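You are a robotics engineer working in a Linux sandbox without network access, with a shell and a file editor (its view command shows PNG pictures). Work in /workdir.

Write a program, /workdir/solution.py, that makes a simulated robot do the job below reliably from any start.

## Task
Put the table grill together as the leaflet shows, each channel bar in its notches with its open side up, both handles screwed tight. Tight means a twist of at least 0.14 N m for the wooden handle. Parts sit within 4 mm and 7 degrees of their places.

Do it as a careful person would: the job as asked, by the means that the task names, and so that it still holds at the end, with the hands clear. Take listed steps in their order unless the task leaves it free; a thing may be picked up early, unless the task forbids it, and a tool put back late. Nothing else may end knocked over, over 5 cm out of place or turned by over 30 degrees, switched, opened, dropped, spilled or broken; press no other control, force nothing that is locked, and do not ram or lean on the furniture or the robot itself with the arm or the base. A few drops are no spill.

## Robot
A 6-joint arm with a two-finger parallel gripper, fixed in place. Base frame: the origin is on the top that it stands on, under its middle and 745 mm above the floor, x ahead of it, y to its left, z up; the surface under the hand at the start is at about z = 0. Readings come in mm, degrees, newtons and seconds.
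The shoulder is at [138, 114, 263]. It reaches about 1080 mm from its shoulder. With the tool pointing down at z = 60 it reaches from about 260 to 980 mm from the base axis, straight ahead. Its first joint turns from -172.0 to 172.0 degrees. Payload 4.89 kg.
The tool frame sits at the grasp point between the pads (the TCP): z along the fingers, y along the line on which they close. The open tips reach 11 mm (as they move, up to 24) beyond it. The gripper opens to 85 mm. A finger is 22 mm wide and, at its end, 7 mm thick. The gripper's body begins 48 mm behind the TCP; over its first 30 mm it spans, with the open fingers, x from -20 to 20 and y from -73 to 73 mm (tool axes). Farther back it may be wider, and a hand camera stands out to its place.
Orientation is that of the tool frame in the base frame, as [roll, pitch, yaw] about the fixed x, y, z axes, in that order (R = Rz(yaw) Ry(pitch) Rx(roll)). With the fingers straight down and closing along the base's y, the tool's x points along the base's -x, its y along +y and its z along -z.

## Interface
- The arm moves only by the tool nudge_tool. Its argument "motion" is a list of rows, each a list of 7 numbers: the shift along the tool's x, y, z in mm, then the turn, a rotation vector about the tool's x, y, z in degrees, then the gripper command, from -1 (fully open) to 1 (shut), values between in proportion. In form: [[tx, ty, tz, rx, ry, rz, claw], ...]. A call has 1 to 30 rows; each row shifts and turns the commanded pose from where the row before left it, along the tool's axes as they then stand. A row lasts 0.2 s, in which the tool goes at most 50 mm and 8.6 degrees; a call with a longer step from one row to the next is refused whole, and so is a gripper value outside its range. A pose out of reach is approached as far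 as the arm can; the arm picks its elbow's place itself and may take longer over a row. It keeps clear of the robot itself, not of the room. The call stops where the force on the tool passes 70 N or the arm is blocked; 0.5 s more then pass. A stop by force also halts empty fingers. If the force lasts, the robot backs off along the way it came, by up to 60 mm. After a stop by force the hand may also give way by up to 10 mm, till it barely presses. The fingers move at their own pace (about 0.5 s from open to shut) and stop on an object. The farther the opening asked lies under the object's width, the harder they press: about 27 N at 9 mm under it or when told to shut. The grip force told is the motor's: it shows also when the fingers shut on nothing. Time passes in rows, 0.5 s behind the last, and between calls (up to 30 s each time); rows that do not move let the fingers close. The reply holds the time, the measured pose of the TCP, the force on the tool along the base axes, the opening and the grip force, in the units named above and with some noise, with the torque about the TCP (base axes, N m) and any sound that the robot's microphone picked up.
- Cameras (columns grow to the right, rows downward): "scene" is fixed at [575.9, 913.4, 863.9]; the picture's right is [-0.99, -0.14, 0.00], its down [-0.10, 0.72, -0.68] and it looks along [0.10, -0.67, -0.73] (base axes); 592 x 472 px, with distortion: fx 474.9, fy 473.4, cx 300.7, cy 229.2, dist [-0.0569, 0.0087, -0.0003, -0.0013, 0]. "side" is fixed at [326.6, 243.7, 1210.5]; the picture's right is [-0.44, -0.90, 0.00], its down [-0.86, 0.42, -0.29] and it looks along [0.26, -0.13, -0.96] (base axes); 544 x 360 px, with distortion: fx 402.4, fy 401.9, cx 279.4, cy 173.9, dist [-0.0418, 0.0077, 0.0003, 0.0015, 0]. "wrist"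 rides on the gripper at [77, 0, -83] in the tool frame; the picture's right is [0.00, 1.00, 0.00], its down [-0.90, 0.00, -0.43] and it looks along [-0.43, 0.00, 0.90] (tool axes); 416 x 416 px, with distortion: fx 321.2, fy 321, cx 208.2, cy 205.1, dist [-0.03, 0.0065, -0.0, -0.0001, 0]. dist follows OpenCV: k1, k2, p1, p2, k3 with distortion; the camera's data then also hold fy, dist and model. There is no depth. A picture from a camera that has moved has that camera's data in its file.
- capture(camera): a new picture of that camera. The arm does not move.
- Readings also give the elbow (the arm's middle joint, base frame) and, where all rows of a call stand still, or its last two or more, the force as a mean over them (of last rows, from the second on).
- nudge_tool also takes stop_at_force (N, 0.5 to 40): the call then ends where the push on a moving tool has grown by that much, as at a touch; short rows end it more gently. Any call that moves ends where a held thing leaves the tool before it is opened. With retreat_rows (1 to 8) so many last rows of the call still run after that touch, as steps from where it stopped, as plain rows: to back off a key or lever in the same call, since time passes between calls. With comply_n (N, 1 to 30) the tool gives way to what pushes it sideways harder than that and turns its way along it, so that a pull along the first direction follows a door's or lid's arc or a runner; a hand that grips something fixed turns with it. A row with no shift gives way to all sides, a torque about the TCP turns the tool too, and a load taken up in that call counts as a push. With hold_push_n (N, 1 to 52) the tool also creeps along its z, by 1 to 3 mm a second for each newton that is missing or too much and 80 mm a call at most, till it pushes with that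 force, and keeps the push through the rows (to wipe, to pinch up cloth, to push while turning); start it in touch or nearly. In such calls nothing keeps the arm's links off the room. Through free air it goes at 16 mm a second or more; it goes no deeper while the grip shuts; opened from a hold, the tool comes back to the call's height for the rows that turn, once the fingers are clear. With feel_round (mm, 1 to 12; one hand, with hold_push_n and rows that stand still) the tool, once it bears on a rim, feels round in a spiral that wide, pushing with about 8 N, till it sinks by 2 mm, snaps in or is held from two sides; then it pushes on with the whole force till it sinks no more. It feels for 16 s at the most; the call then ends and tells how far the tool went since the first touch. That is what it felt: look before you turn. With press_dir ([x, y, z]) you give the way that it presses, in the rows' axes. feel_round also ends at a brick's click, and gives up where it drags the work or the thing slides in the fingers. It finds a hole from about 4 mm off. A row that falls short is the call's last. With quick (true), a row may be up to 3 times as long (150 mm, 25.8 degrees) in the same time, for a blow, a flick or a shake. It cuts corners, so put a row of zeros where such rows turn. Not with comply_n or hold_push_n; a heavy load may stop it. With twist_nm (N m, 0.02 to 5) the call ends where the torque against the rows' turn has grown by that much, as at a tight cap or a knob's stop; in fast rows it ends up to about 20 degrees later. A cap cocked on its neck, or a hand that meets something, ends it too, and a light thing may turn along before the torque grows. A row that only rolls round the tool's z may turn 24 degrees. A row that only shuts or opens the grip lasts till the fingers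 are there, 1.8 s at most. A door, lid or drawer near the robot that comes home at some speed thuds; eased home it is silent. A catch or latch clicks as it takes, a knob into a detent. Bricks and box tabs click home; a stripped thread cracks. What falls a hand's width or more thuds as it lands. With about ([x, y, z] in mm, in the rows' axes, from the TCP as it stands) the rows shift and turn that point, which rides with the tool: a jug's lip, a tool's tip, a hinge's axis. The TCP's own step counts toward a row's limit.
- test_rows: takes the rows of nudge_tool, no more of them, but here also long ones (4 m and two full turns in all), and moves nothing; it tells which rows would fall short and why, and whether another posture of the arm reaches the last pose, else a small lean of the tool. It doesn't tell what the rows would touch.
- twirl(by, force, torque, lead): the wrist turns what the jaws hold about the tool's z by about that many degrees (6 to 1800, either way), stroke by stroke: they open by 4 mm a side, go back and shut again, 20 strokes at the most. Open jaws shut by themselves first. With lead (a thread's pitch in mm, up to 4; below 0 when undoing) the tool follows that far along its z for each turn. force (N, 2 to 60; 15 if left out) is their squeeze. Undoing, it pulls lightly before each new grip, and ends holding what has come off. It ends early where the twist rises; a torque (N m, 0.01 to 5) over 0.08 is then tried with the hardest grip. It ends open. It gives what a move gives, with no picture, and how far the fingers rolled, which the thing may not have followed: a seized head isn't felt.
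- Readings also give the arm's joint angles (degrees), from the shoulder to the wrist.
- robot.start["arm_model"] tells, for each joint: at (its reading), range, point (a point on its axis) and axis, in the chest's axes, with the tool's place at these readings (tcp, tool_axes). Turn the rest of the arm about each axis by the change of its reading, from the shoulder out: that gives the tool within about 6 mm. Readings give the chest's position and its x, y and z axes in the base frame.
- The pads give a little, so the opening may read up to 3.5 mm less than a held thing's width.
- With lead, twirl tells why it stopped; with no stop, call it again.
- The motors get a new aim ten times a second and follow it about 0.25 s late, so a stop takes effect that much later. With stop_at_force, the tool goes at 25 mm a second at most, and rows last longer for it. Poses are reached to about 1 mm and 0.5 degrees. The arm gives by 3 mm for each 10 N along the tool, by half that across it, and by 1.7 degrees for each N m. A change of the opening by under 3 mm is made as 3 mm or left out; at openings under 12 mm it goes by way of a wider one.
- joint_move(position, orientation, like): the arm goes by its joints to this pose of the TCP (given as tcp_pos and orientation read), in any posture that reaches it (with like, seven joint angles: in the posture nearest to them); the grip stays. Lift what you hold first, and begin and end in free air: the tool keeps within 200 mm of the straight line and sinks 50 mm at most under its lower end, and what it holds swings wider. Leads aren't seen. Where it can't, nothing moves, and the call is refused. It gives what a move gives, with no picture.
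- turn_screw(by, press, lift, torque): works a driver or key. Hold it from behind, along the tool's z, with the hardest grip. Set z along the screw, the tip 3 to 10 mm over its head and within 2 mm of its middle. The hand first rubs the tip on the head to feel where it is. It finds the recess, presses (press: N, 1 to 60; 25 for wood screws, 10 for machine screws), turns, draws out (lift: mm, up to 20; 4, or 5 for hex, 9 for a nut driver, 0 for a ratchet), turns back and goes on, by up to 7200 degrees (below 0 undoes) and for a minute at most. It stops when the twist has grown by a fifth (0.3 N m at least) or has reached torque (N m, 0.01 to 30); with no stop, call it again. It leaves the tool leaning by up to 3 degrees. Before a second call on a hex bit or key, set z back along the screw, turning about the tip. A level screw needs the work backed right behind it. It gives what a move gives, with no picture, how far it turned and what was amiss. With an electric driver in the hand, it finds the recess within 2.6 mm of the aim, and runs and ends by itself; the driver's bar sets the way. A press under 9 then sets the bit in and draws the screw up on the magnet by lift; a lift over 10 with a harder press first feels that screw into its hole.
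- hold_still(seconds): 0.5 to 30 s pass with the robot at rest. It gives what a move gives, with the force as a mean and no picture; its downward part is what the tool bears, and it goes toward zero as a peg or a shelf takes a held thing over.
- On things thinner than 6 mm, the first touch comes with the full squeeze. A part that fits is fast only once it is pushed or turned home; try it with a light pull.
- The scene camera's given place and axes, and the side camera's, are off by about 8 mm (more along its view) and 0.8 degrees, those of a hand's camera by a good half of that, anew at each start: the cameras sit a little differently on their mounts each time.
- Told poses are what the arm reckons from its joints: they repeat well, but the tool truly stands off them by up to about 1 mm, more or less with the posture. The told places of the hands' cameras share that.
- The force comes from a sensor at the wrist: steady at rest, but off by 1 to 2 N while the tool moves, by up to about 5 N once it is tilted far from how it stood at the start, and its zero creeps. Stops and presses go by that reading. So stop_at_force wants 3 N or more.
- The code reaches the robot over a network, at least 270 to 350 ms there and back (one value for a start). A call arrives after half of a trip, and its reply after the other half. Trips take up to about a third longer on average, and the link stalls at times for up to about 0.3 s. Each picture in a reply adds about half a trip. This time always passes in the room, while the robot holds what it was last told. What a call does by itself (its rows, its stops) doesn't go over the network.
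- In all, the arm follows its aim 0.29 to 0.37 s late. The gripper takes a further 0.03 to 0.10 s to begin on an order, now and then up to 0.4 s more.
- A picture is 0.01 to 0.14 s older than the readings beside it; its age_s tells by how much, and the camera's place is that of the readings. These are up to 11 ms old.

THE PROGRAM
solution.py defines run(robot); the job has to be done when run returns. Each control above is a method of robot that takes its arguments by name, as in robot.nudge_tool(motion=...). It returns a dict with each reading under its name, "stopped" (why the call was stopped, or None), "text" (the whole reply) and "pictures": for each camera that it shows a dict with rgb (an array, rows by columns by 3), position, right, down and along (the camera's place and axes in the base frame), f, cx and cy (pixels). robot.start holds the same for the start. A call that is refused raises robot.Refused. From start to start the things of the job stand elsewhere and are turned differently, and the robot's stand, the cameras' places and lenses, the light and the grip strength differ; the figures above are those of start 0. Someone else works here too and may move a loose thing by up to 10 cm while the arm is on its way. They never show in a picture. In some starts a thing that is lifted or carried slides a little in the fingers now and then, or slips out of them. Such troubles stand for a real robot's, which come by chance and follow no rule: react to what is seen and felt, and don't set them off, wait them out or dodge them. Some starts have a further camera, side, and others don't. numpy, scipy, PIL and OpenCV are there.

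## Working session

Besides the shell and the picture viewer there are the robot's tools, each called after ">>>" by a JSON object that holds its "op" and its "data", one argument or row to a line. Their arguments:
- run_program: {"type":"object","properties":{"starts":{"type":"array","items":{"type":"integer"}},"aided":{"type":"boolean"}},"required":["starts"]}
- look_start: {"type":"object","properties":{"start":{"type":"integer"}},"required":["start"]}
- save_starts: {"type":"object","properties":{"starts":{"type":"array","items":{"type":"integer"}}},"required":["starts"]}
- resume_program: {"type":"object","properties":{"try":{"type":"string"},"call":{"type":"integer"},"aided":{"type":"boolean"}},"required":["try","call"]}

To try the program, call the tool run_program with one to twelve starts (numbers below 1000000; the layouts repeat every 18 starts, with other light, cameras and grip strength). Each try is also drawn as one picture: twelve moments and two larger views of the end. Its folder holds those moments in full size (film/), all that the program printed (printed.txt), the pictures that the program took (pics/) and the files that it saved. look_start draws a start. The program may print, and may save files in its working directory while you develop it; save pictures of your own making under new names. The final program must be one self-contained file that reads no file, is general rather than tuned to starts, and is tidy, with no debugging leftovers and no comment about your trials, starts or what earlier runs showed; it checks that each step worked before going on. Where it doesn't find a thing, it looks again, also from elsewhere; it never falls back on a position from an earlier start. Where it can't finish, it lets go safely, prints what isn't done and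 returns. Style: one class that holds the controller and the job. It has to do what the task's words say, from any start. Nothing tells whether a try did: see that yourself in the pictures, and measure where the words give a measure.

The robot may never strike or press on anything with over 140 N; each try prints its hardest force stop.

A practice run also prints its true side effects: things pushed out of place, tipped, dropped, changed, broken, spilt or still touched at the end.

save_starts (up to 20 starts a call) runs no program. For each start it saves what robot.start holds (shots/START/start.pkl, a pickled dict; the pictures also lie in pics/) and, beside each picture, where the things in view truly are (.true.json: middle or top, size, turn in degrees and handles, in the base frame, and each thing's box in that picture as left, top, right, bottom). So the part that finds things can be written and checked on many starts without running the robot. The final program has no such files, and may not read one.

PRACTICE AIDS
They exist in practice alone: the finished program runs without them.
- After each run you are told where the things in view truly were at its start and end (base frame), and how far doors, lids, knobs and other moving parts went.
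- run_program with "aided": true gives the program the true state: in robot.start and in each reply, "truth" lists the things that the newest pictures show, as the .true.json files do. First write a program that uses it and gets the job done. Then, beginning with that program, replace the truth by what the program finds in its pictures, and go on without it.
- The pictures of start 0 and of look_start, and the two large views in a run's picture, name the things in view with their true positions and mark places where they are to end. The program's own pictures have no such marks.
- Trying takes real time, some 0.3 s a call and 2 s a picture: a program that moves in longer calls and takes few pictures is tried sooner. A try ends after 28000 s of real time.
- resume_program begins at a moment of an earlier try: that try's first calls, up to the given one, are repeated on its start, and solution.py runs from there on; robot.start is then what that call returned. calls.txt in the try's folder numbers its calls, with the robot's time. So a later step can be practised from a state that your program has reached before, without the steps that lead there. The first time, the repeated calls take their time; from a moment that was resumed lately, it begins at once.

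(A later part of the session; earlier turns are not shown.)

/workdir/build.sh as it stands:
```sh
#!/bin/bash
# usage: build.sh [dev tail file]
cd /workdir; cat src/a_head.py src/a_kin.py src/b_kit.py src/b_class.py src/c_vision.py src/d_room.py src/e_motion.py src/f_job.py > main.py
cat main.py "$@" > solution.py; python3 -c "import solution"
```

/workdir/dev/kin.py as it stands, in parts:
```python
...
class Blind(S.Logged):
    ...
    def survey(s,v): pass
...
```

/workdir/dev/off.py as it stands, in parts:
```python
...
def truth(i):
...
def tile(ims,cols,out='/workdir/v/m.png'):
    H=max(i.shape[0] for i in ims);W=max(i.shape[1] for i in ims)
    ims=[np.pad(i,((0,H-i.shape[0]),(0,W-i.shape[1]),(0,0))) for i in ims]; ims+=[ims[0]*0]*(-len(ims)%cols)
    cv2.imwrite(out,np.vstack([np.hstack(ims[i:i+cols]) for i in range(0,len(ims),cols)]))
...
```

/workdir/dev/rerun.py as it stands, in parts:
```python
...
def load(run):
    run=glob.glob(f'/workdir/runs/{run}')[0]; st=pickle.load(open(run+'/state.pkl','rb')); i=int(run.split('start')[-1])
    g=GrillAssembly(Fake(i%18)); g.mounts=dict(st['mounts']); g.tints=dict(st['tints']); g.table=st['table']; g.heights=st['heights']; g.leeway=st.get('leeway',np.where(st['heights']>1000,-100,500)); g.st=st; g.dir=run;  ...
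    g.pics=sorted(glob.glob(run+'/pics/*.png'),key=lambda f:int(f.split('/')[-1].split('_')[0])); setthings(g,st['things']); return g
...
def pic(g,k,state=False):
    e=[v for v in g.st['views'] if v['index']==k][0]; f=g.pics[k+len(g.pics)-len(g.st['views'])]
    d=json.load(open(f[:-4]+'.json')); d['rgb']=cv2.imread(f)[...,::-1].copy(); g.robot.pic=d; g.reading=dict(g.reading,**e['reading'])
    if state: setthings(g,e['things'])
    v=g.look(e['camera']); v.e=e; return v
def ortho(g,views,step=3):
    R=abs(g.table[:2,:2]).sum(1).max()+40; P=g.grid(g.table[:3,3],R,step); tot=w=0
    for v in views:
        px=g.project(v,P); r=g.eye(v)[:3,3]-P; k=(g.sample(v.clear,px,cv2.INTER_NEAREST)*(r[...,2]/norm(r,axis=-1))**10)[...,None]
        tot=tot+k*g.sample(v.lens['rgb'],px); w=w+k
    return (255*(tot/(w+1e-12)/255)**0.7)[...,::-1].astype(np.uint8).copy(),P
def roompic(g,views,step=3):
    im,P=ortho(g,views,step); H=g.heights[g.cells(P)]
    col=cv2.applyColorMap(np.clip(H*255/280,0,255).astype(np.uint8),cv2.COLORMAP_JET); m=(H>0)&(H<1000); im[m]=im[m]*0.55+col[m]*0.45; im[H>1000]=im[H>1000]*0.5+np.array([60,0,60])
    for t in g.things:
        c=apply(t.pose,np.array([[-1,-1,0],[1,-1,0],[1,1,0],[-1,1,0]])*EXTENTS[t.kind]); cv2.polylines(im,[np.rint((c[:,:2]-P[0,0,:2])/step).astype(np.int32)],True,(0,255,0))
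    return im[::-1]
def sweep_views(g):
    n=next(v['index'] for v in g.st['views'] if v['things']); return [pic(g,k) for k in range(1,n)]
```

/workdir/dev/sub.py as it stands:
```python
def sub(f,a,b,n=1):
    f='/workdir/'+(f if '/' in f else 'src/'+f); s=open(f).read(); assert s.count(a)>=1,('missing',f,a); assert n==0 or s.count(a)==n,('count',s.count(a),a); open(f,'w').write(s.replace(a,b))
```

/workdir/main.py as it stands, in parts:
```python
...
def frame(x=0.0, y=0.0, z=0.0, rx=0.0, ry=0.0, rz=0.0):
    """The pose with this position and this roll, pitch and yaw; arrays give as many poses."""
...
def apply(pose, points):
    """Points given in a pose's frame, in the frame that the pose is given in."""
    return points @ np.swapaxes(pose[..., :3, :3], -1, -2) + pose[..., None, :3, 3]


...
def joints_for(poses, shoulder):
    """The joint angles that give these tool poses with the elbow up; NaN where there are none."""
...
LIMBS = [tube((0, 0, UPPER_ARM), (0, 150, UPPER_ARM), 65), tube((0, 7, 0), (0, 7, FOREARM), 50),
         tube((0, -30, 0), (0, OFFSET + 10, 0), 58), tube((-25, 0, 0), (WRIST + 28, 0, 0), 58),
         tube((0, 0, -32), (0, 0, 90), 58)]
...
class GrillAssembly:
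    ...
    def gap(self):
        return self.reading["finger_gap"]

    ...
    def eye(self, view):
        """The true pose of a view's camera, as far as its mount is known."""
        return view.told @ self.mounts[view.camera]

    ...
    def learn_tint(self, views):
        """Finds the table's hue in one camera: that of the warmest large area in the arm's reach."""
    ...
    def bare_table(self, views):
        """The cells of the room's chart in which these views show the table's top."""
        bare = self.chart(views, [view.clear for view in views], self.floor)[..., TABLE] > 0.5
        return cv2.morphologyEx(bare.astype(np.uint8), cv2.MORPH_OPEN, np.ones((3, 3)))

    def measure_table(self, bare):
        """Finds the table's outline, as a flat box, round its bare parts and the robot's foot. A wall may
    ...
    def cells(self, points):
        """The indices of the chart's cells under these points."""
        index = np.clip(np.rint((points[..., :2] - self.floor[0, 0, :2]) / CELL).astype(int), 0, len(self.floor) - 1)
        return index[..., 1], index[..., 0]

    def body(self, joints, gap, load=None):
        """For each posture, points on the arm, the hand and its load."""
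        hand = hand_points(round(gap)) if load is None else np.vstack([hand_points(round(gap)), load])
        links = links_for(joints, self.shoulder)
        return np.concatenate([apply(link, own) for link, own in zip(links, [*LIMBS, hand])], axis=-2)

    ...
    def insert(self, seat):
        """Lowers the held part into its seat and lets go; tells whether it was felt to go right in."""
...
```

```bash
cd /workdir && cat dev/log.py && cat dev/lg.sh && ls runs/020_start11 runs/020_start11/pics | head -60 && head -c 6000 runs/020_start11/log.txt
```

```text
# ======================= development logger (not part of the final program) =======================
import pickle as _pk, time as _time, traceback as _tb
np.set_printoptions(suppress=True, linewidth=220, precision=1)
_KIND={'table grill firebox':'firebox','ember pan':'pan','grease gutter':'gutter','notched rail':'rail','wind shield':'shield','channel bar':'bar','wooden handle':'handle'}
class _Robot:
    def __init__(s,r): s.r=r; s.start=r.start; s.Refused=r.Refused; s.n=0; s.pics=0; s.truth=r.start.get('truth'); s.t=r.start.get('t',0); s.f=open('log.txt','w'); s.views=[]
    def say(s,*a): print(f'[{s.n} {s.t:.0f}s p{s.pics-1}]',*a,file=s.f,flush=True)
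    def __getattr__(s,name):
        def call(**kw):
            r=getattr(s.r,name)(**kw); s.n+=1; s.t=r.get('t',s.t)
            if name=='capture': s.pics+=1; s.truth=r.get('truth')
            extra={k:v for k,v in r.items() if k not in('stopped','text','t','tcp_pos','orientation','contact_force','moment','finger_gap','finger_force','joint angles','elbow','mean force','chest position','chest axes','pictures','taken','truth') and not k.startswith(('joints allow','hardest press','stops so far','stopped in row'))}
            hp=[v for k,v in r.items() if k.startswith('hardest press')]
            if hp and hp!=s.__dict__.get('hp'): s.hp=hp; s.say('!!!! ARM PRESS',hp,r.get('joint angles'),r['tcp_pos'],r['orientation'])
            if name=='test_rows':
                if 'fall short' in r['text']: s.say('  test_rows',r['text'][:160])
            elif name!='capture' and (r['stopped'] or extra or 'out of reach' in r['text'] or (len(kw)>1 and 'stop_at_force' not in kw) or 'heard' in r['text'] or 'sound' in r['text']):
                s.say('  ',name,[f'{k}={v}' for k,v in kw.items() if k in('stop_at_force','feel_round','comply_n')],(r['stopped'] or '').replace('the force on the tool changed by as much as was asked','PUSH').replace('stopped in ','').split('; the commanded')[0][:150],r['tcp_pos'],'F',r['contact_force'],r['moment'],'gap',r['finger_gap'],extra or '','SHORT' if 'out of reach' in r['text'] else '',[l for l in r['text'].split('\n') if 'heard' in l or 'sound' in l] or '')
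            return r
        return call
class Logged(GrillAssembly):
    def err(s,kind,pose):
        tr=s.robot.truth
        if not tr: return ''
        tr=tr['things'] if isinstance(tr,dict) else tr
        c=[t for t in tr if _KIND.get(t['name'])==('handle' if kind=='upright' else kind)]
        if not c: return 'no truth'
        mid=apply(pose,np.array([[0,0,EXTENTS[kind][2]/2]]))[0]
        t=min(c,key=lambda t:norm(mid-t['centre'])); yaw=t['yaw']+(90 if kind=='bar' else 180 if kind=='handle' else 0); m=360 if kind in('handle','firebox') else 180
        return f"ERR {pose[:3,:3].T@(mid-t['centre'])} {(heading(pose)-yaw+m/2)%m-m/2:.1f} tilt {t['tilt']}"
    def look(s,camera='wrist'):
        v=super().look(camera); v.index=s.robot.pics-1
        s.robot.views.append(dict(index=v.index,camera=camera,reading={k:s.reading[k] for k in('tcp_pos','orientation','finger_gap')},truth=s.robot.truth,mounts=dict(s.mounts),tints=dict(s.tints),
            things=[dict(kind=t.kind,pose=t.pose,seat=t.seat,base=t.base and t.base.kind,held=bool(s.held and s.held.thing is t)) for t in s.things],grasp=s.held and s.held.grasp))
        return v
    def fit(s,kind,pose,views,spread,*a,**k):
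        p,q=super().fit(kind,pose,views,spread,*a,**k); s.robot.say('   fit',kind,len(views),f'q={q:.2f} moved',steps(pose,p),s.err(kind,p) if len(views)<5 else ''); return p,q
    def locate(s,kind,views,*a,**k):
        f=super().locate(kind,views,*a,**k); s.robot.say('   locate',kind,[round(x[0],2) for x in f[:11]],s.err(kind,f[0][1]) if f and len(views)==1 else ''); return f
    def plan(s,thing,targets,*a,**k):
        t0=_time.process_time(); p=super().plan(thing,targets,*a,**k)
        if p:
            w=p[0]; z=w.hold[:3,2]
            s.robot.say('  plan',thing.kind,len(targets),f'cost {w.cost:.1f} x {w.hold[0,3]:.0f} z {w.hold[2,3]:.0f} tilt {np.degrees(np.arcsin(w.hold[2,0])):.0f} mis',steps(w.hold,w.approach)[3:],'open',w.opening,'q',joints_for(thing.pose@w.approach,s.shoulder).round(),joints_for(p[1]@w.hold,s.shoulder).round(),f'{_time.process_time()-t0:.1f}s')
        else: s.robot.say('  plan',thing.kind,len(targets),'NONE',f'{_time.process_time()-t0:.1f}s')
        return p
    def set_gap(s,gap):
        super().set_gap(gap)
        if gap==0: s.robot.say('   shut',s.gap(),s.reading['finger_force'],s.reading['contact_force'])
    def lower(s,goal,*a):
        h=super().lower(goal,*a); s.robot.say('   lowered',s.held.thing.kind,steps(goal@inv(s.held.grasp),s.tool()@inv(s.held.grasp))); return h
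    def hover(s,seat):
        g=super().hover(seat); s.robot.say('   held',s.held.thing.kind,s.err(s.held.thing.kind,s.held.thing.pose),'fb',s.err('firebox',s.firebox.pose)); return g
    def dump(s):
        _pk.dump(dict(views=s.robot.views,heights=s.heights,leeway=s.leeway,table=s.table,mounts=s.mounts,tints=s.tints,things=[dict(kind=t.kind,pose=t.pose,seat=t.seat,base=t.base and t.base.kind) for t in s.things]),open('state.pkl','wb'))
def _wrap(name):
    base=getattr(Logged,name)
    def f(s,*a,**k):
        if name not in('is_there','is_seated','insert','screw_on'): s.robot.say(name.upper(),*[x.kind+str(x.pose[:3,3]) if hasattr(x,'kind') else x for x in a if isinstance(x,str) or hasattr(x,'kind')])
        try: r=base(s,*a,**k)
        except Exception as e: s.robot.say('!!',name,repr(e)); raise
        if isinstance(r,(bool,np.bool_)) and not r: s.robot.say(' ->',name,r)
        return r
    setattr(Logged,name,f)
def _tt(s,*a,_b=Logged.touch_top):
    h=_b(s,*a); s.robot.say('   touched top',round(h,1),s.err(a[0].kind,a[0].pose)); return h
Logged.touch_top=_tt
def _iu(s,t,v,_b=Logged.is_upset):
    r=_b(s,t,v)
    if r: s.robot.say(' -> UPSET',s.err(t.kind,t.pose))
    return r
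Logged.is_upset=_iu
for _n in 'survey calibrate find pick put_down insert screw_on is_seated is_there advance take_stock free_hand review'.split():
    if hasattr(Logged,_n): _wrap(_n)
def verdict(g):
    if not g.robot.truth: return
    tr={}
    for t in [t for v in g.robot.views[-2:] for t in (v['truth']['things'] if isinstance(v['truth'],dict) else v['truth'])]: tr[t['name'],tuple(np.round(np.array(t['centre'])/3))]=t
    g.look('scene'); T=g.robot.truth; T=T['things'] if isinstance(T,dict) else T
    T=T+[t for t in tr.values() if not any(u['name']==t['name'] and norm(np.subtract(u['centre'],t['centre']))<5 for u in T)]
    fb=[t for t in T if t['name']=='table grill firebox'][0]; F=frame(*fb['centre'][:2],0,rz=fb['yaw']); bad=[]; worst=0
    for name,kind,seat in STEPS:
        c=[t for t in T if _KIND.get(t['name'])==('handle' if kind=='upright' else kind)]
        want=apply(seat,np.array([[0,0,EXTENTS[kind][2]/2]]))[0]
        if not c: bad.append(name+' unseen'); continue
        e,t=min([(apply(inv(F),np.array([t['centre']],float))[0]-want,t) for t in c],key=lambda x:norm(x[0]))
        if norm(e)>3.5 or (kind!='upright' and t['tilt']>6): bad.append(f"{name} {e.round()} t{t['tilt']}")
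        else: worst=max(worst,norm(e))
    print('VERDICT','OK' if not bad else bad[:4],len(bad),f'worst {worst:.1f}'); g.robot.say('VERDICT',bad,worst)
def job(g): g.run(); verdict(g)
def run(robot):
    g=Logged(_Robot(robot))
    try: job(g)
    except Exception: g.robot.say(_tb.format_exc()); print(_tb.format_exc()[-700:])
    g.robot.say('END cpu',round(_time.process_time())); g.dump()
#!/bin/bash
# usage: lg.sh run_dir [from] [to]
sed -E "s/\{'hardest press[^}]*\}//; s/\{'stopped in row[^}]*\}//; s/the push on the tool grew by the force asked for/PUSH/; s/  +/ /g" runs/$1/log.txt | sed -n "${2:-1},${3:-9999}p" | cut -c1-${W:-190}
runs/020_start11:
calls.txt
film
film.png
log.txt
pics
printed.txt
solution.py
state.pkl

runs/020_start11/pics:
000_scene.json
000_scene.png
000_side.json
000_side.png
000_wrist.json
000_wrist.png
001_scene.json
001_scene.png
007_wrist.json
007_wrist.png
011_wrist.json
011_wrist.png
016_wrist.json
016_wrist.png
021_wrist.json
021_wrist.png
025_wrist.json
025_wrist.png
030_wrist.json
030_wrist.png
035_wrist.json
035_wrist.png
039_wrist.json
039_wrist.png
048_wrist.json
048_wrist.png
052_wrist.json
052_wrist.png
057_wrist.json
057_wrist.png
062_wrist.json
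062_wrist.png
067_wrist.json
067_wrist.png
072_wrist.json
072_wrist.png
078_wrist.json
078_wrist.png
093_wrist.json
093_wrist.png
102_wrist.json
102_wrist.png
114_wrist.json
114_wrist.png
119_wrist.json
119_wrist.png
123_wrist.json
123_wrist.png
130_wrist.json
[0 0s p-1] FREE_HAND
[0 0s p-1] TAKE_STOCK
[37 42s p8]    nudge_tool [] row 10: the force on the tool passed its limit at 70 N (the readings are from after the stop) [687.8, -220.1, 405.2] F [-2.5, 0.8, -0.4] [0.04, -0.14, 0.04] gap 84.7   
[45 52s p10] SURVEY
[45 52s p10]    locate firebox [0.89, 0.41, 0.36, 0.35, 0.34, 0.33, 0.33, 0.33, 0.33, 0.32, 0.31] 
[45 52s p10]    fit firebox 10 q=0.49 moved [-0.8  2.7  0.   0.   0.   1.4] 
[45 52s p10]    locate rack [0.88, 0.42, 0.42, 0.41, 0.32, 0.31] 
[45 52s p10]    fit rack 10 q=0.44 moved [-2.   0.3  0.   0.   0.   1.1] 
[45 52s p10]    fit rail 10 q=0.49 moved [ 0.   0.4  0.  -0.1  0.   0. ] 
[45 52s p10]    fit rail 10 q=0.48 moved [-0.3  0.1  0.  -0.4  0.  -0. ] 
[45 52s p10]    fit shield 10 q=0.53 moved [-1.1  0.5  0.  -1.5  0.   0.1] 
[45 52s p10]    locate pan [0.95, 0.53, 0.51, 0.5, 0.48, 0.43, 0.43, 0.43, 0.42, 0.42, 0.42] 
[45 52s p10]    fit pan 10 q=0.55 moved [-0.1  0.6  0.   0.   0.   1.1] 
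[45 52s p10]    locate gutter [0.86] 
[45 52s p10]    fit gutter 10 q=0.56 moved [ 1.1 -0.5  0.   0.   0.  -0.9] 
[45 52s p10]    locate bar [0.95, 0.94, 0.93, 0.92, 0.91, 0.91, 0.91, 0.89, 0.44, 0.41, 0.38] 
[45 52s p10]    fit bar 10 q=0.52 moved [ 1.5 -1.4  0.   0.   0.  -1.2] 
[45 52s p10]    fit bar 10 q=0.58 moved [0.2 1.2 0.  0.  0.  1.5] 
[45 52s p10]    fit bar 10 q=0.57 moved [-1.5  0.7  0.   0.   0.  -0.3] 
[45 52s p10]    fit bar 10 q=0.49 moved [-1.1 -1.3  0.   0.   0.   1.1] 
[45 52s p10]    fit bar 10 q=0.52 moved [ 1.6 -0.1  0.   0.   0.   1.8] 
[45 52s p10]    fit bar 10 q=0.57 moved [-1.2 -0.5  0.   0.   0.  -0. ] 
[45 52s p10]    fit bar 10 q=0.60 moved [-0.5 -2.6  0.   0.   0.   1.2] 
[45 52s p10]    fit bar 10 q=0.55 moved [ 3.6  0.3  0.   0.   0.  -1.8] 
[45 52s p10]    locate handle [0.91, 0.83] 
[45 52s p10] CALIBRATE
[61 86s p14]    fit firebox 4 q=0.56 moved [-0.7 -0.6  0.   0.   0.   0.4] ERR [-0.6 -0.1 -0.5] -0.1 tilt 0
[61 86s p14]    fit firebox 4 q=0.56 moved [-0. -0.  0.  0.  0.  0.] ERR [-0.6 -0.1 -0.5] -0.1 tilt 0
[61 86s p14] SURVEY
[61 86s p14]    locate rack [0.86, 0.41, 0.41, 0.4] 
[61 86s p14]    fit rack 10 q=0.44 moved [-2.6  0.2  0.   0.   0.   1.3] 
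[61 86s p14]    fit rail 10 q=0.50 moved [ 0.7  0.9  0.  -0.1 -0.   0.2] 
[61 86s p14]    fit rail 10 q=0.51 moved [0.1 1.  0.  0.3 0.  0.2] 
[61 86s p14]    fit shield 10 q=0.59 moved [-1.   0.7  0.  -0.3 -0.   0.1] 
[61 86s p14]    locate pan [0.96, 0.53, 0.52, 0.49, 0.47, 0.43, 0.43, 0.43, 0.43, 0.42, 0.42] 
[61 86s p14]    fit pan 10 q=0.57 moved [-1.7  1.8  0.   0.   0.   1.3] 
[61 86s p14]    locate gutter [0.88] 
[61 86s p14]    fit gutter 10 q=0.66 moved [ 0.7  2.3  0.   0.   0.  -0.3] 
[61 86s p14]    locate bar [0.95, 0.93, 0.93, 0.93, 0.92, 0.91, 0.91, 0.89, 0.42, 0.42, 0.38] 
[61 86s p14]    fit bar 10 q=0.64 moved [ 0.4  1.1  0.   0.   0.  -0.8] 
[61 86s p14]    fit bar 10 q=0.58 moved [-0.  -0.3  0.   0.   0.  -0.3] 
[61 86s p14]    fit bar 10 q=0.58 moved [ 2.6 -0.3  0.   0.   0.  -1.5] 
[61 86s p14]    fit bar 10 q=0.62 moved [ 1.9 -0.1  0.   0.   0.   0.3] 
[61 86s p14]    fit bar 10 q=0.63 moved [0.3 0.3 0.  0.  0.  1.7] 
[61 86s p14]    fit bar 10 q=0.52 moved [-1.8  0.9  0.   0.   0.   1.9] 
[61 86s p14]    fit bar 10 q=0.52 moved [-1.9  0.9  0.   0.   0.   2.9] 
[61 86s p14]    fit bar 10 q=0.59 moved [0.3 1.6 0.  0.  0.  2.2] 
[61 86s p14]    locate handle [0.93, 0.86] 
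[61 86s p14] ADVANCE rail
[61 86s p14] FIND rail[358.7 -58.7   8.5]
[65 100s p15]    fit rack 1 q=0.59 moved [0.2 0.4 0.  0.  0.  0.3] no truth
[65 100s p15]    fit rail 1 q=0.59 moved [-0.  -0.6 -0.1  0.2  0.1 -0.1] ERR [ 0.6 -0.4 -0.6] 0.2 tilt 0
[73 100s p15]   plan rail 2 cost 1.5 x -4 z 48 tilt 10 mis [ 3.  -0.   0.5] open 16 q [-35.  12. 147. 149.  92.  10.] [  9.  22. 115. 129.  96. -35.] 0.5s
[73 100s p15] PICK rail[358.8 -58.4   8.4]
[78 111s p16]    fit rail 1 q=0.61 moved [ 1.   0.3 -0.   0.   0.  -0.1] ERR [ 1.6 -0.  -0.7] 0.1 tilt 0
[80 116s p16]    shut 4.0 30.2 [-2.0, -0.7, 1.5]
[85 126s p17]    fit firebox 1 q=0.57 moved [ 0.5 -0.3 -1.   0.   0.  -0.1] ERR [-0.1 -0.4 -1.5] -0.2 tilt 0
[85 126s p17]    held rail ERR [ 0.3  0.4 -0.5] -0.2 tilt 0 fb ERR [-0.6 -0.1 -0.5] -0.1 tilt 0
[87 135s p17]    nudge_tool ['stop_at_force=4'] row 14: PUSH [525.7, 182.2, 117.8] F [-0.9, 1.7, -2.9] [-0.06, -0.08, -0.18] gap 4.0   
[87 135s p17]    lowered rail [ 0.4 -0.  -0.5 -0.2  0.1  0.2]
[99 151s p19]    fit firebox 2 q=0.58 moved [ 0.8  0.2  0.   0.   0.  -0.2] ERR [ 0.2  0.1 -0.5] -0.3 tilt 0
[99 151s p19]    fit rail 2 q=0.56 moved [-1.  -0.2 -0.2  0.1 -0.   0.2] ERR [-0.2  0.2  0.1] -0.1 tilt 0
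[99 151s p19] ADVANCE rail
[99 151s p19] FIND rail[387.6 -28.6   8.5]
[103 156s p20]    fit rack 1 q=0.63 moved [-0.  -0.   0.   0.   0.   0.4] no truth
[103 156s p20]    fit rail 1 q=0.58 moved [-0.4 -0.8 -0.1  0.2  0.2 -0.2] ERR [-0.3 -0.1 -0.6] 0.5 tilt 0
[105 156s p20]   plan rail 2 cost 0.0 x -4 z 40 tilt 10 mis [-0. -0. -0.] open 16 q [-31.  15. 145. 151.  88.  14.] [  1.  26. 109. 128.  97. -42.] 0.0s
[105 156s p20] PICK rail[388.3 -28.2   8.4]
[109 161s p21]    fit rail 1 q=0.67 moved [ 0.7 -0.1 -0.  -0.  -0.  -0.1] ERR [ 0.4 -0.3 -0.7] 0.4 tilt 0
[111 166s p21]    shut 4.0 30.2 [-1.7, 1.8, 2.0]
[116 176s p22]    fit firebox 1 q=0.66 moved [ 0.1 -0.  -0.3  0.   0.   0. ] ERR [ 0.3  0.1 -0.8] -0.3 tilt 0
[116 176s p22]    held rail ERR [ 0.7 -0.2  0.4] 0.2 tilt 0 fb ERR [ 0.2  0.1 -0.5] -0.3 tilt 0
[118 185s p22]    nudge_tool ['stop_at_force=4'] row 9: PUSH [592.0, 114.3, 118.4] F [0.4, -0.8, -3.0] [-0.1, -0.03, -0.15] gap 4.0   
[119 187s p22]    nudge_tool ['stop_at_force=9'] row 7: PUSH [591.8, 113.9, 114.6] F [-0.1, -0.6, -2.8] [0.05, -0.06, -0.06] gap 4.0   
[119 187s p22]    lowered rail [-0.  -0.6 -0.  -0.4 -0.   0. ]
[131 203s p24]    fit firebox 2 q=0.58 moved [-0.1 -0.3  0.   0.   0.   0. ] ERR [ 0.1 -0.2 -0.5] -0.3 tilt 0
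[131 203s p24]    fit rail 2 q=0.55 moved [-0.2 -0.3 -0.   0.1 -0.   0. ] ERR [-0.2  0.  -0. ] -0.2 tilt 0
[131 203s p24] FIND shi
```

```bash
cd /workdir && cat dev/rerun.py dev/off.py dev/kin.py dev/j_drop.py dev/ins.py | cut -c1-220
```

```text
from off import *
def load(run):
    run=glob.glob(f'/workdir/runs/{run}')[0]; st=pickle.load(open(run+'/state.pkl','rb')); i=int(run.split('start')[-1])
    g=GrillAssembly(Fake(i%18)); g.mounts=dict(st['mounts']); g.tints=dict(st['tints']); g.table=st['table']; g.heights=st['heights']; g.leeway=st.get('leeway',np.where(st['heights']>1000,-100,500)); g.st=st; g.dir=run; 
    g.pics=sorted(glob.glob(run+'/pics/*.png'),key=lambda f:int(f.split('/')[-1].split('_')[0])); setthings(g,st['things']); return g
def setthings(g,ths):
    g.things=[SimpleNamespace(kind=t['kind'],pose=t['pose'],seat=t['seat'],base=t['base'],held=t.get('held'),upset=False) for t in ths]
    for t in g.things: t.base=next((o for o in g.things if o.kind==t.base),None)
    g.firebox=next((t for t in g.things if t.kind=='firebox'),None)
def pic(g,k,state=False):
    e=[v for v in g.st['views'] if v['index']==k][0]; f=g.pics[k+len(g.pics)-len(g.st['views'])]
    d=json.load(open(f[:-4]+'.json')); d['rgb']=cv2.imread(f)[...,::-1].copy(); g.robot.pic=d; g.reading=dict(g.reading,**e['reading'])
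    if state: setthings(g,e['things'])
    v=g.look(e['camera']); v.e=e; return v
def ortho(g,views,step=3):
    R=abs(g.table[:2,:2]).sum(1).max()+40; P=g.grid(g.table[:3,3],R,step); tot=w=0
    for v in views:
        px=g.project(v,P); r=g.eye(v)[:3,3]-P; k=(g.sample(v.clear,px,cv2.INTER_NEAREST)*(r[...,2]/norm(r,axis=-1))**10)[...,None]
        tot=tot+k*g.sample(v.lens['rgb'],px); w=w+k
    return (255*(tot/(w+1e-12)/255)**0.7)[...,::-1].astype(np.uint8).copy(),P
def roompic(g,views,step=3):
    im,P=ortho(g,views,step); H=g.heights[g.cells(P)]
    col=cv2.applyColorMap(np.clip(H*255/280,0,255).astype(np.uint8),cv2.COLORMAP_JET); m=(H>0)&(H<1000); im[m]=im[m]*0.55+col[m]*0.45; im[H>1000]=im[H>1000]*0.5+np.array([60,0,60])
    for t in g.things:
        c=apply(t.pose,np.array([[-1,-1,0],[1,-1,0],[1,1,0],[-1,1,0]])*EXTENTS[t.kind]); cv2.polylines(im,[np.rint((c[:,:2]-P[0,0,:2])/step).astype(np.int32)],True,(0,255,0))
    return im[::-1]
def sweep_views(g):
    n=next(v['index'] for v in g.st['views'] if v['things']); return [pic(g,k) for k in range(1,n)]
import sys,json,pickle,glob,time; sys.path.insert(0,'/workdir')
from main import *
CAM=np.eye(4); CAM[:3,:3]=Rotation.from_matrix(np.array([[0,1,0],[-0.902,0,-0.432],[-0.432,0,0.902]]).T).as_matrix(); CAM[:3,3]=77,0,-83
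KIND={'table grill firebox':'firebox','ember pan':'pan','grease gutter':'gutter','notched rail':'rail','wind shield':'shield','channel bar':'bar','wooden handle':'handle'}
class Fake:
    Refused=KeyError
    def __init__(s,i=1): s.start=pickle.load(open(f'/workdir/shots/{i}/start.pkl','rb')); s.pic=None
    def capture(s,camera): return {'pictures':{camera:s.pic or s.start['pictures'][camera]}}
def view(g,png,gap=85):
    d=json.load(open(png[:-4]+'.json')); d['rgb']=cv2.imread(png)[...,::-1].copy(); g.robot.pic=d
    cam=png[:-4].split('_')[-1]
    if cam=='wrist':
        T=frame(*d['position']); T[:3,:3]=Rotation.from_matrix(np.array([d['right'],d['down'],d['along']]).T).as_matrix(); T=T@inv(CAM)
        g.reading=dict(g.reading,tcp_pos=T[:3,3],orientation=Rotation.from_matrix(T[:3,:3]).as_euler('xyz',degrees=True),finger_gap=gap)
    return g.look(cam)
def thing_of(t):
    k=KIND[t['name']]; yaw=t['yaw']+(90 if k=='bar' else 180 if k=='handle' else 0)
    return SimpleNamespace(kind=k,pose=frame(*t['centre'][:2],t['foot_top_z'][0],rz=yaw))
def truth(i):
    th={}
    for f in glob.glob(f'/workdir/shots/{i%18}/pics/*.true.json'):
        for t in json.load(open(f))['things']: th[(t['name'],tuple(t['centre']))]=t
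    out=[thing_of(t) for t in th.values()]
    sh=[t for t in out if t.kind=='shield'][0]; r=min([t for t in out if t.kind=='rail'],key=lambda t:norm(t.pose[:2,3]-sh.pose[:2,3]))
    T=raised(r.pose,-9)
    if steps(T,sh.pose)[1]<0: T=T@frame(rz=180)
    return out+[SimpleNamespace(kind='rack',pose=T)]
def err(kind,T,P):
    c=[steps(T,P)]+([steps(T,P@frame(rz=180))] if kind in SYMMETRIC else [])
    return min(c,key=lambda s:abs(s[5]))
def overlay(g,v,things,s=2,gamma=0.55,col=(0,255,0)):
    rgb=v.lens['rgb'][...,::-1].copy(); rgb[v.clear==0]=rgb[v.clear==0]*0.6+np.array([40,0,0])
    im=cv2.resize(rgb,None,fx=s,fy=s,interpolation=cv2.INTER_CUBIC); im=(255*(im/255.)**gamma).astype(np.uint8)
    for t in things:
        W=apply(t.pose,EDGES[t.kind][0]); W=W[~hidden_by(g.solid(things),g.eye(v)[:3,3],W)]
        for u,w in (g.project(v,W)+0.5)*s-0.5:
            if 0<=u<im.shape[1]-2 and 0<=w<im.shape[0]-2: im[int(w):int(w)+2,int(u):int(u)+2]=col
    return im
def tile(ims,cols,out='/workdir/v/m.png'):
    H=max(i.shape[0] for i in ims);W=max(i.shape[1] for i in ims)
    ims=[np.pad(i,((0,H-i.shape[0]),(0,W-i.shape[1]),(0,0))) for i in ims]; ims+=[ims[0]*0]*(-len(ims)%cols)
    cv2.imwrite(out,np.vstack([np.hstack(ims[i:i+cols]) for i in range(0,len(ims),cols)]))
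np.set_printoptions(suppress=True,linewidth=200,precision=2)
"""kinematic stand-in robot with perfect perception, to exercise the planner and the job's logic"""
import sys,os; sys.path.insert(0,'/workdir'); sys.path.insert(0,'/workdir/dev')
from off import Fake,truth,glob,pickle,time
import solution as S
from solution import *
class Kin:
    class Refused(Exception): pass
    def __init__(s,i):
        s.start=Fake(i).start; s.T=frame(*s.start['tcp_pos'],*s.start['orientation']); s.g=85.; s.t=0; s.width=0
    def reply(s,stopped=None):
        return dict(stopped=stopped,text='',t=s.t,tcp_pos=s.T[:3,3].round(1).tolist(),orientation=Rotation.from_matrix(s.T[:3,:3]).as_euler('xyz',degrees=True).tolist(),finger_gap=s.g,finger_force=0,contact_force=[0,0,0]
    def nudge_tool(s,motion,**k):
        assert 1<=len(motion)<=30,len(motion)
        for r in motion:
            assert norm(r[:3])<=50 and norm(r[3:6])<=8.6,r
            s.T=stepped(s.T,np.array(r[:6])); s.g=max((1-r[6])*42.5,s.width if r[6]==1 else 0); s.t+=0.2
        s.t+=0.85
        return s.reply()
    def test_rows(s,motion):
        T=s.T; s.t+=.35
        for r in motion: T=stepped(T,np.array(r[:6]))
        q=joints_for(T,np.array([60,0,263.]))
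        return dict(text='would fall short' if q[0]<(-106 if q[1]<5 else -108.5) else 'ok',stopped=None)
    def capture(s,camera): s.t+=.6; return dict(pictures={camera:s.start['pictures'][camera]},text='',stopped=None)
    def twirl(s,**k): s.t+=75; return dict(s.reply('twist'),**{'fingers rolled':1000})
class Blind(S.Logged):
    def fit(s,kind,pose,*a,**k): return pose,0.6
    def sight(s,*a): return True
    def is_there(s,*a): return True
    def is_upset(s,*a): return False
    def look(s,camera='wrist'):
        s.robot.capture(camera=camera); return SimpleNamespace(told=s.tool()@s.camera,camera=camera)
    def pick(s,thing,way): s.robot.r.width=way.width; return super().pick(thing,way)
    def feel_towards(s,goal,pace,force):
        if pace<2: goal=raised(goal,9)
        return GrillAssembly.feel_towards(s,goal,pace,force) or pace<2
    def survey(s,v): pass
    def take_stock(s):
        if s.firebox: return
        v=GrillAssembly.look(s,'scene'); s.learn_tint([v]); s.measure_table(s.bare_table([v])); s.heights=np.full(s.leeway.shape,TALLEST)
        s.robot.say('views',len(s.sweep())); bare=s.bare_table([v])
        TT=truth(s.i)
        for t in TT: s.add(t.kind,t.pose)
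        s.firebox=[t for t in s.things if t.kind=='firebox'][0]; rack=[t for t in s.things if t.kind=='rack'][0]
        for t in s.things:
            if t.kind in('rail','shield'): t.base=rack
            elif s.shake and t.kind not in('firebox','rack') and s.shake.random()<0.25:
                for k in range(30):
                    P=frame(*s.shake.uniform(-70,70,2))@t.pose@frame(rz=s.shake.uniform(-20,20))
                    if distance_to(s.solid(s.others(t)),apply(P,EDGES[t.kind][0][::5])).min()>25 and norm(P[:2,3]-[60,0])<max(1000,norm(t.pose[:2,3]-[60,0])): t.pose=P; break
        f=sorted(glob.glob(f'/workdir/dev/rooms/{s.i}.pkl'))
        if f: tb,s.heights=pickle.load(open(f[-1],'rb')); bare=(abs(apply(inv(tb),s.floor)).max(-1)<1).astype(np.uint8)
        else: s.heights=np.where(norm(s.floor,axis=-1)<200,135,0)
        s.measure_table(bare)
        s.calibrate()
def one(i):
    import io,contextlib,traceback
    os.makedirs(f'/workdir/v/kin/{i}',exist_ok=True); os.chdir(f'/workdir/v/kin/{i}')
    t0=time.time(); g=Blind(S._Robot(Kin(i%18))); g.i=i%18; g.shake=np.random.default_rng(i) if i>=18 else None; out=io.StringIO()
    with contextlib.redirect_stdout(out):
        try: g.run()
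        except Exception: print(traceback.format_exc()[-300:])
    L=out.getvalue().strip().split('\n'); msg='' if L==['the grill is put together'] else ' | '.join(dict.fromkeys(x[:60] for x in L))
    return f"{i} sim {g.robot.t:.0f} calls {g.robot.n} cpu {time.time()-t0:.0f} downs {open('log.txt').read().count('PUT_DOWN')} {msg}"
if __name__=='__main__':
    from multiprocessing import Pool
    ids=[j for a in sys.argv[1:] for j in (range(int(a.split('-')[0]),int(a.split('-')[1])+1) if '-' in a else [int(a)])]
    with Pool(2) as p:
        for r in p.imap(one,ids): print(r,flush=True)

def tell(g,name):
    T=g.robot.truth; T=T['things'] if isinstance(T,dict) else T; rack=[t for t in g.things if t.kind=='rack'][0]
    return [(t['name'][:6],apply(inv(rack.pose),np.array([t['centre']],float))[0].round().tolist(),round((t['yaw']-heading(rack.pose)+90)%180-90),t['tilt']) for t in T if t['name'] in('notched rail','wind shield') and di
def job(g):
    g.persist('ready',lambda:True); R=np.random.default_rng(int(abs(g.firebox.pose[0,3]*1000)))
    n=R.integers(0,3)
    for name,kind,seat in STEPS[4:4+n]: g.persist(name,partial(g.advance,kind,seat))
    rack=[t for t in g.things if t.kind=='rack'][0]
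    for t in sorted([t for t in g.things if t.base is rack],key=lambda t:(t.kind=='shield',norm(t.pose[:3,3]-g.shoulder))):
        try:
            g.find(t); way,_=g.plan(t,variants(t.kind,g.firebox.pose@STEPS[6 if t.kind=='shield' else 4][2]))
            if not g.pick(t,way): continue
            h=R.uniform(0,150); tilt=R.choice([0,0,8]); g.travel(raised(g.tool(),h+1)@frame(ry=tilt)); g.held=None; g.set_gap(9); g.robot.hold_still(seconds=2); g.things.remove(t)
            vs=[]
            for k in range(3): vs.append(g.look_at(rack.pose[:3,3],350,vs))
            print('dropped',t.kind,round(45+h),tilt,'p',g.robot.pics-1,tell(g,t.kind))
        except Exception as e: print('ex',t.kind,repr(e)[:60]); g.free_hand()
import sys,re,glob
for d in sorted(glob.glob(f'/workdir/runs/{sys.argv[1]}*')):
    print('==',d.split('/')[-1]); line=''; L=open(d+'/log.txt').read().split('\n')
    num=lambda s:[float(x) for x in re.findall(r'-?\d+\.?\d*',s)]
    for i,l in enumerate(L):
        b=l.split('] ',1)[-1].strip(); tag=l.split(']')[0]+']'
        if b.startswith('ADVANCE') or b.startswith('TAKE_STOCK'):
            if line: print(line)
            line=tag.split()[-1][:-1]+' '+b.replace('ADVANCE ','')[:7]
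        elif b.startswith('held'):
            m=re.findall(r'ERR \[([^\]]*)\] (\S+) tilt (\d+)',b)
            if m: line+=f" | held {num(m[0][0])} {m[0][1]} t{m[0][2]}"+(f" fb {num(m[1][0])[:2]}" if len(m)>1 else '')
            f=re.search(r'fit (\w+) 1 q=(\S+) moved \[([^\]]*)\]',L[i-1])
            if f and f[1]!='firebox': v=num(f[3]); line+=f" fit {v[0]},{v[2]},{v[4]}"
        elif 'feel_round' in b: line+=' FR:'+('sank' if 'sank' in b else 'drag' if 'drag' in b else 'slid' if 'slid' in b else 'none')
        elif b.startswith('lowered'): line+=f" low {num(b)[:3]}"
        elif b.startswith('!!') and b.split()[1] in('advance','take_stock','free_hand') or 'ARM PRESS' in b or b.startswith('->') and 'advance' not in b: line+=' '+b[:70].replace('RuntimeError','')
    print(line)
```

```bash
cd /workdir && sed -n 28,42p runs/020_start11/calls.txt | cut -c1-260; cat runs/020_start11/printed.txt | head; cat > /tmp/a.py <<'E'
import sys; sys.path.insert(0,'/workdir/dev')
from rerun import *
g=load('020_start11')
vs=sweep_views(g)
for v in g.st['views'][:12]: 
    r=v['reading']; T=frame(*r['tcp_pos'],*r['orientation']); print(v['index'],r['tcp_pos'],r['orientation'],joints_for(T,g.shoulder).round())
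print(g.shoulder, g.table)
ims=[roompic(g,vs,3), cv2.imread(g.dir+'/pics/000_scene.png'), cv2.imread(g.dir+'/pics/000_side.png')]
tile(ims,3)
E
python3 /tmp/a.py
```

```text
28 29.0 s test_rows
29 34.1 s nudge_tool
30 34.4 s capture
31 34.9 s test_rows
32 35.2 s test_rows
33 38.5 s nudge_tool
34 38.9 s capture
35 39.3 s test_rows
36 39.6 s test_rows
37 42.4 s nudge_tool
38 42.7 s test_rows
39 43.1 s test_rows
40 48.2 s nudge_tool
41 48.5 s capture
42 49.0 s test_rows
part of the table was not seen: the arm did not arrive: stopped in row 10: the force on the tool passed its limit at 70 N (the readings are from after the stop); the commanded pose is now the measured one
dropped shield 120 8 p 29 [('wind s', [6.0, 42.0, 49.0], 0, 0)]
0 [502.4, -118.8, 269.9] [180.0, 0.0, 179.8] [-32.  -2. 118. 117.  90. -32.]
1 [662.9, -110.3, 396.8] [-180.0, -19.4, -120.2] [-16.  19.  75.  89. 109. -75.]
2 [845.0, 117.9, 395.7] [179.9, -19.6, -59.8] [   4.   39.   49.   97.  108. -117.]
3 [635.2, 327.1, 396.6] [-179.7, -19.2, -59.9] [ 25.  22.  73.  97. 109. -96.]
4 [404.9, 498.5, 394.7] [179.6, -19.5, 0.1] [  48.    9.   93.  115.  105. -133.]
5 [253.9, 334.9, 391.3] [169.7, -13.0, -27.3] [  49.  -11.  107.   89.  105. -101.]
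6 [430.8, 106.6, 396.9] [-179.9, -19.7, -89.8] [  8. -13. 110.  94. 110. -82.]
7 [293.8, -248.7, 395.0] [179.7, -19.6, 150.2] [-62. -12. 106.  77. 100. -31.]
8 [452.0, -354.1, 396.6] [-179.6, -19.8, -150.4] [-48.   7.  91.  94. 109. -77.]
9 [810.9, 465.7, 390.4] [-167.2, -18.2, -34.7] [  26.   47.   39.  106.   99. -123.]
10 [631.1, 643.7, 387.6] [-167.6, -19.2, -4.0] [  41.   41.   51.  114.   94. -138.]
11 [523.4, 192.3, 264.0] [-179.9, -19.3, -60.2] [  16.    6.  115.  126.  109. -105.]
[ 59.8   0.  263.1] [[ 455.  -315.     0.   539.8]
 [ 455.   315.     0.   190. ]
 [   0.     0.     1.     0. ]
 [   0.     0.     0.     1. ]]
```

View /workdir/v/m.png

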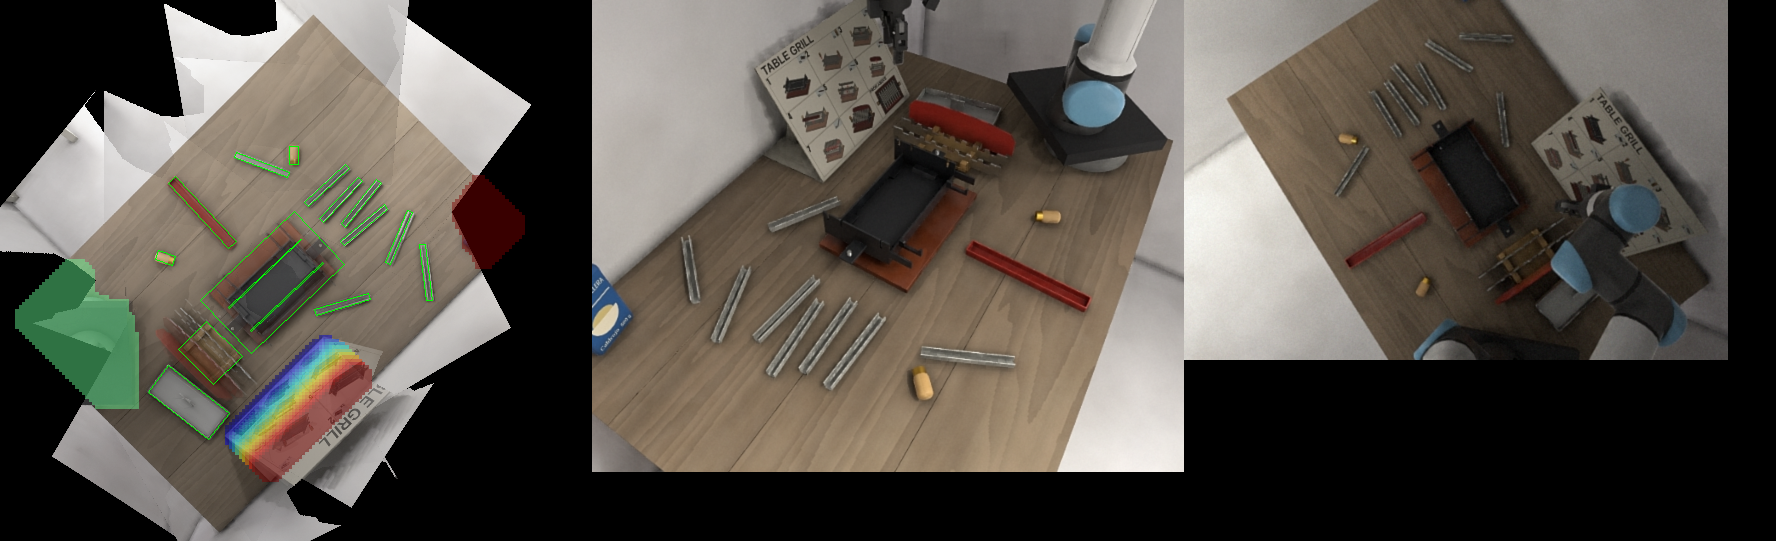

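```bash
cd /workdir && cat > /tmp/a.py <<'E'
import sys; sys.path.insert(0,'/workdir/dev')
from rerun import *
g=load('020_start11')
final=g.table.copy()
g.mounts={k:np.eye(4) for k in g.mounts}; g.firebox=None
v=pic(g,0); g.learn_tint([v]); bare=g.bare_table([v]); g.measure_table(bare)
print(g.table, g.tints)
im,P=ortho(g,[v],3)
b=bare[g.cells(P)]; im[b>0]=im[b>0]*0.6+np.array([0,100,0])
for T,col in((final,(0,0,255)),(g.table,(255,0,0))):
    c=apply(T,np.array([[-1,-1,0],[1,-1,0],[1,1,0],[-1,1,0.]])); cv2.polylines(im,[np.rint((c[:,:2]-P[0,0,:2])/3).astype(np.int32)],True,col)
lw=g.leeway[g.cells(P)]; im[abs(lw)<5]=(0,255,255)
for p in ([452.0, -354.1],[687.8,-220.1],[810.9, 465.7]):
    cv2.circle(im,tuple(np.rint((np.array(p)-P[0,0,:2])/3).astype(int)),4,(255,0,255),-1)
tile([im[::-1], cv2.imread(g.dir+'/pics/035_wrist.png') if 0 else cv2.imread(g.pics[3+8])],2)
E
python3 /tmp/a.py
```

```text
[[ 455.  -315.     0.   544.8]
 [ 455.   315.     0.   175. ]
 [   0.     0.     1.     0. ]
 [   0.     0.     0.     1. ]] {'scene': array([0.14, 0.19], dtype=float32), 'wrist': array([0.14, 0.17], dtype=float32)}
```

View /workdir/v/m.png

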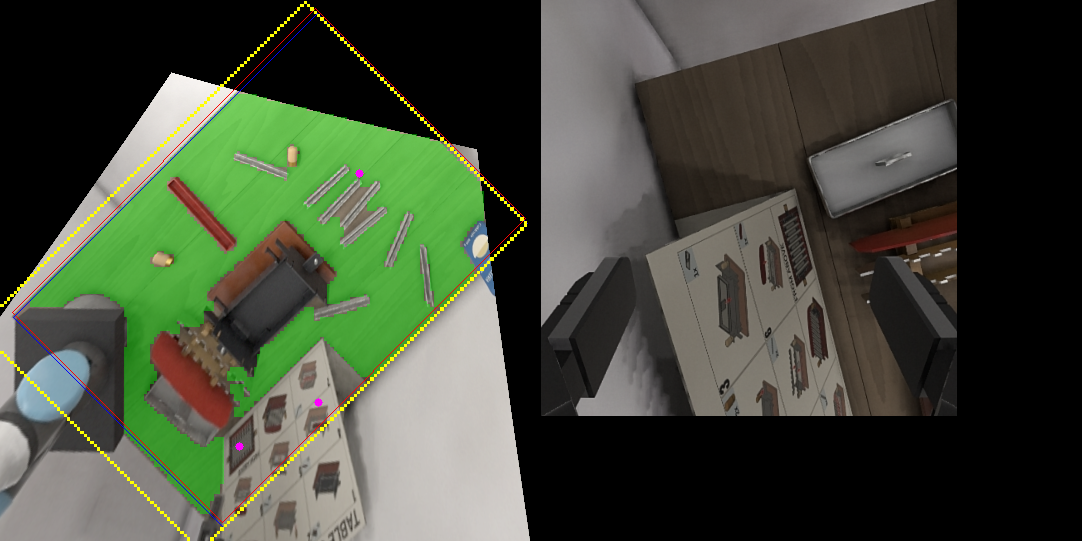

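```bash
cd /workdir && cat dev/sub.py; cat dev/mkrooms.py; ls dev/rooms; grep -n "leeway" dev/src_019/*.py | cut -c1-200
```

```text
def sub(f,a,b,n=1):
    f='/workdir/'+(f if '/' in f else 'src/'+f); s=open(f).read(); assert s.count(a)>=1,('missing',f,a); assert n==0 or s.count(a)==n,('count',s.count(a),a); open(f,'w').write(s.replace(a,b))
from rerun import *
ims=[]
for r in sys.argv[1:]:
    g=load(r); vs=sweep_views(g); g.things=[]; g.firebox=None; g.heights=np.full(g.floor.shape[:2],280); m=g.mounts['wrist']; g.mounts['wrist']=np.eye(4)
    g.survey(vs); g.mounts['wrist']=m; g.survey(vs)
    from collections import Counter
    print(r,dict(Counter(t.kind for t in g.things)))
    pickle.dump((g.table,g.heights),open(f'/workdir/dev/rooms/{g.i%18}.pkl','wb')); im=cv2.resize(roompic(g,vs,3),(480,480)); cv2.putText(im,str(g.i),(5,25),0,0.9,(0,255,0),2); ims.append(im)
tile(ims,4)
0.pkl
1.pkl
10.pkl
11.pkl
12.pkl
13.pkl
14.pkl
15.pkl
16.pkl
17.pkl
2.pkl
3.pkl
4.pkl
5.pkl
6.pkl
7.pkl
8.pkl
9.pkl
dev/src_019/b_class.py:29:        self.table = self.leeway = self.heights = self.firebox = self.held = None
dev/src_019/d_room.py:12:        firebox; the leeway is each cell's distance from such walls."""
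dev/src_019/d_room.py:24:        self.leeway = np.min([inset + max(0, 275 - inset[shoulder], 80 - inset[cook]) for inset in insets], axis=0)
dev/src_019/d_room.py:63:    def clearance(self, joints, gap, things, load=None, leeway=15):
dev/src_019/d_room.py:65:        and from these things; none, if they come nearer to a wall than the leeway."""
dev/src_019/d_room.py:68:        space = np.where(self.leeway[cells] > leeway, points[..., 2] - self.heights[cells], -np.inf)
dev/src_019/e_motion.py:64:        leeway = min(-5, self.leeway[self.cells(self.body(ends, self.gap(), load))].min() - 15)
dev/src_019/e_motion.py:65:        clearance = partial(self.clearance, gap=self.gap(), things=things, load=load, leeway=leeway)
dev/src_019/f_job.py:300:            self.things, self.heights = [], np.full(self.leeway.shape, TALLEST)
```

```bash
cd /workdir && cat > /tmp/e1.py <<'E'
import sys; sys.path.insert(0,'/workdir/dev')
from sub import sub
sub('dev/kin.py',"    def survey(s,v): pass\n","""    def survey(s,v): pass
    def follow(s,path,**k):
        if not hasattr(s,'walls'):
            tb,_=pickle.load(open(f'/workdir/dev/rooms/{s.i}.pkl','rb')); keep=s.table,s.leeway,s.firebox
            s.firebox=[t for t in truth(s.i) if t.kind=='firebox'][0]; s.measure_table((abs(apply(inv(tb),s.floor)).max(-1)<1).astype(np.uint8)); s.walls=s.leeway; s.F=s.firebox.pose; s.table,s.leeway,s.firebox=keep; s.near=[]
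        P=s.body(joints_for(np.array(path),s.shoulder),s.gap()); L=s.walls[s.cells(P)]; i,j=np.unravel_index(L.argmin(),L.shape)
        if L.min()<25: s.near.append((round(float(L.min())),'hand' if j>=sum(map(len,LIMBS)) else 'limb%d'%np.searchsorted(np.cumsum([len(x) for x in LIMBS]),j,'right'),'end' if i==len(path)-1 else 'beg' if i==0 else 'mid',round(s.robot.t)))
        return super().follow(path,**k)
""")
sub('dev/kin.py',"count('PUT_DOWN')} {msg}","count('PUT_DOWN')} {msg} {len(g.near)} {sorted(g.near)[:3]}")
E
python3 /tmp/e1.py; ./build.sh dev/log.py; time OMP_NUM_THREADS=1 python3 dev/kin.py 0-17
```

```text
0 sim 1197 calls 659 cpu 7 downs 4  2 [(14, 'limb3', 'mid', 26), (14, 'limb3', 'mid', 31)]
1 sim 1155 calls 636 cpu 10 downs 3  0 []
2 sim 1165 calls 645 cpu 25 downs 3  0 []
3 sim 1121 calls 616 cpu 7 downs 2  0 []
4 sim 1151 calls 644 cpu 7 downs 3  0 []
5 sim 1108 calls 613 cpu 9 downs 2  0 []
6 sim 1140 calls 634 cpu 16 downs 3  0 []
7 sim 1125 calls 626 cpu 8 downs 3  3 [(-5, 'limb0', 'mid', 716), (5, 'limb0', 'beg', 719), (15, 'limb0', 'end', 815)]
8 sim 1129 calls 621 cpu 13 downs 2  3 [(7, 'limb3', 'beg', 15), (7, 'limb3', 'mid', 10), (20, 'limb2', 'beg', 19)]
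9 sim 1146 calls 620 cpu 7 downs 2  2 [(20, 'limb3', 'beg', 28), (20, 'limb3', 'end', 24)]
10 sim 1224 calls 670 cpu 7 downs 4  0 []
11 sim 1153 calls 637 cpu 8 downs 3  2 [(-21, 'hand', 'mid', 39), (7, 'limb3', 'mid', 35)]
12 sim 1154 calls 633 cpu 7 downs 3  0 []
13 sim 1114 calls 618 cpu 7 downs 2  0 []
14 sim 1166 calls 641 cpu 7 downs 3  0 []
15 sim 1187 calls 661 cpu 16 downs 3  0 []
16 sim 1139 calls 623 cpu 15 downs 2  1 [(14, 'limb3', 'mid', 27)]
17 sim 1146 calls 637 cpu 14 downs 3  6 [(18, 'hand', 'beg', 82), (18, 'hand', 'beg', 87), (18, 'hand', 'beg', 90)]
real	1m40.333s
user	3m8.417s
sys	0m0.947s
```

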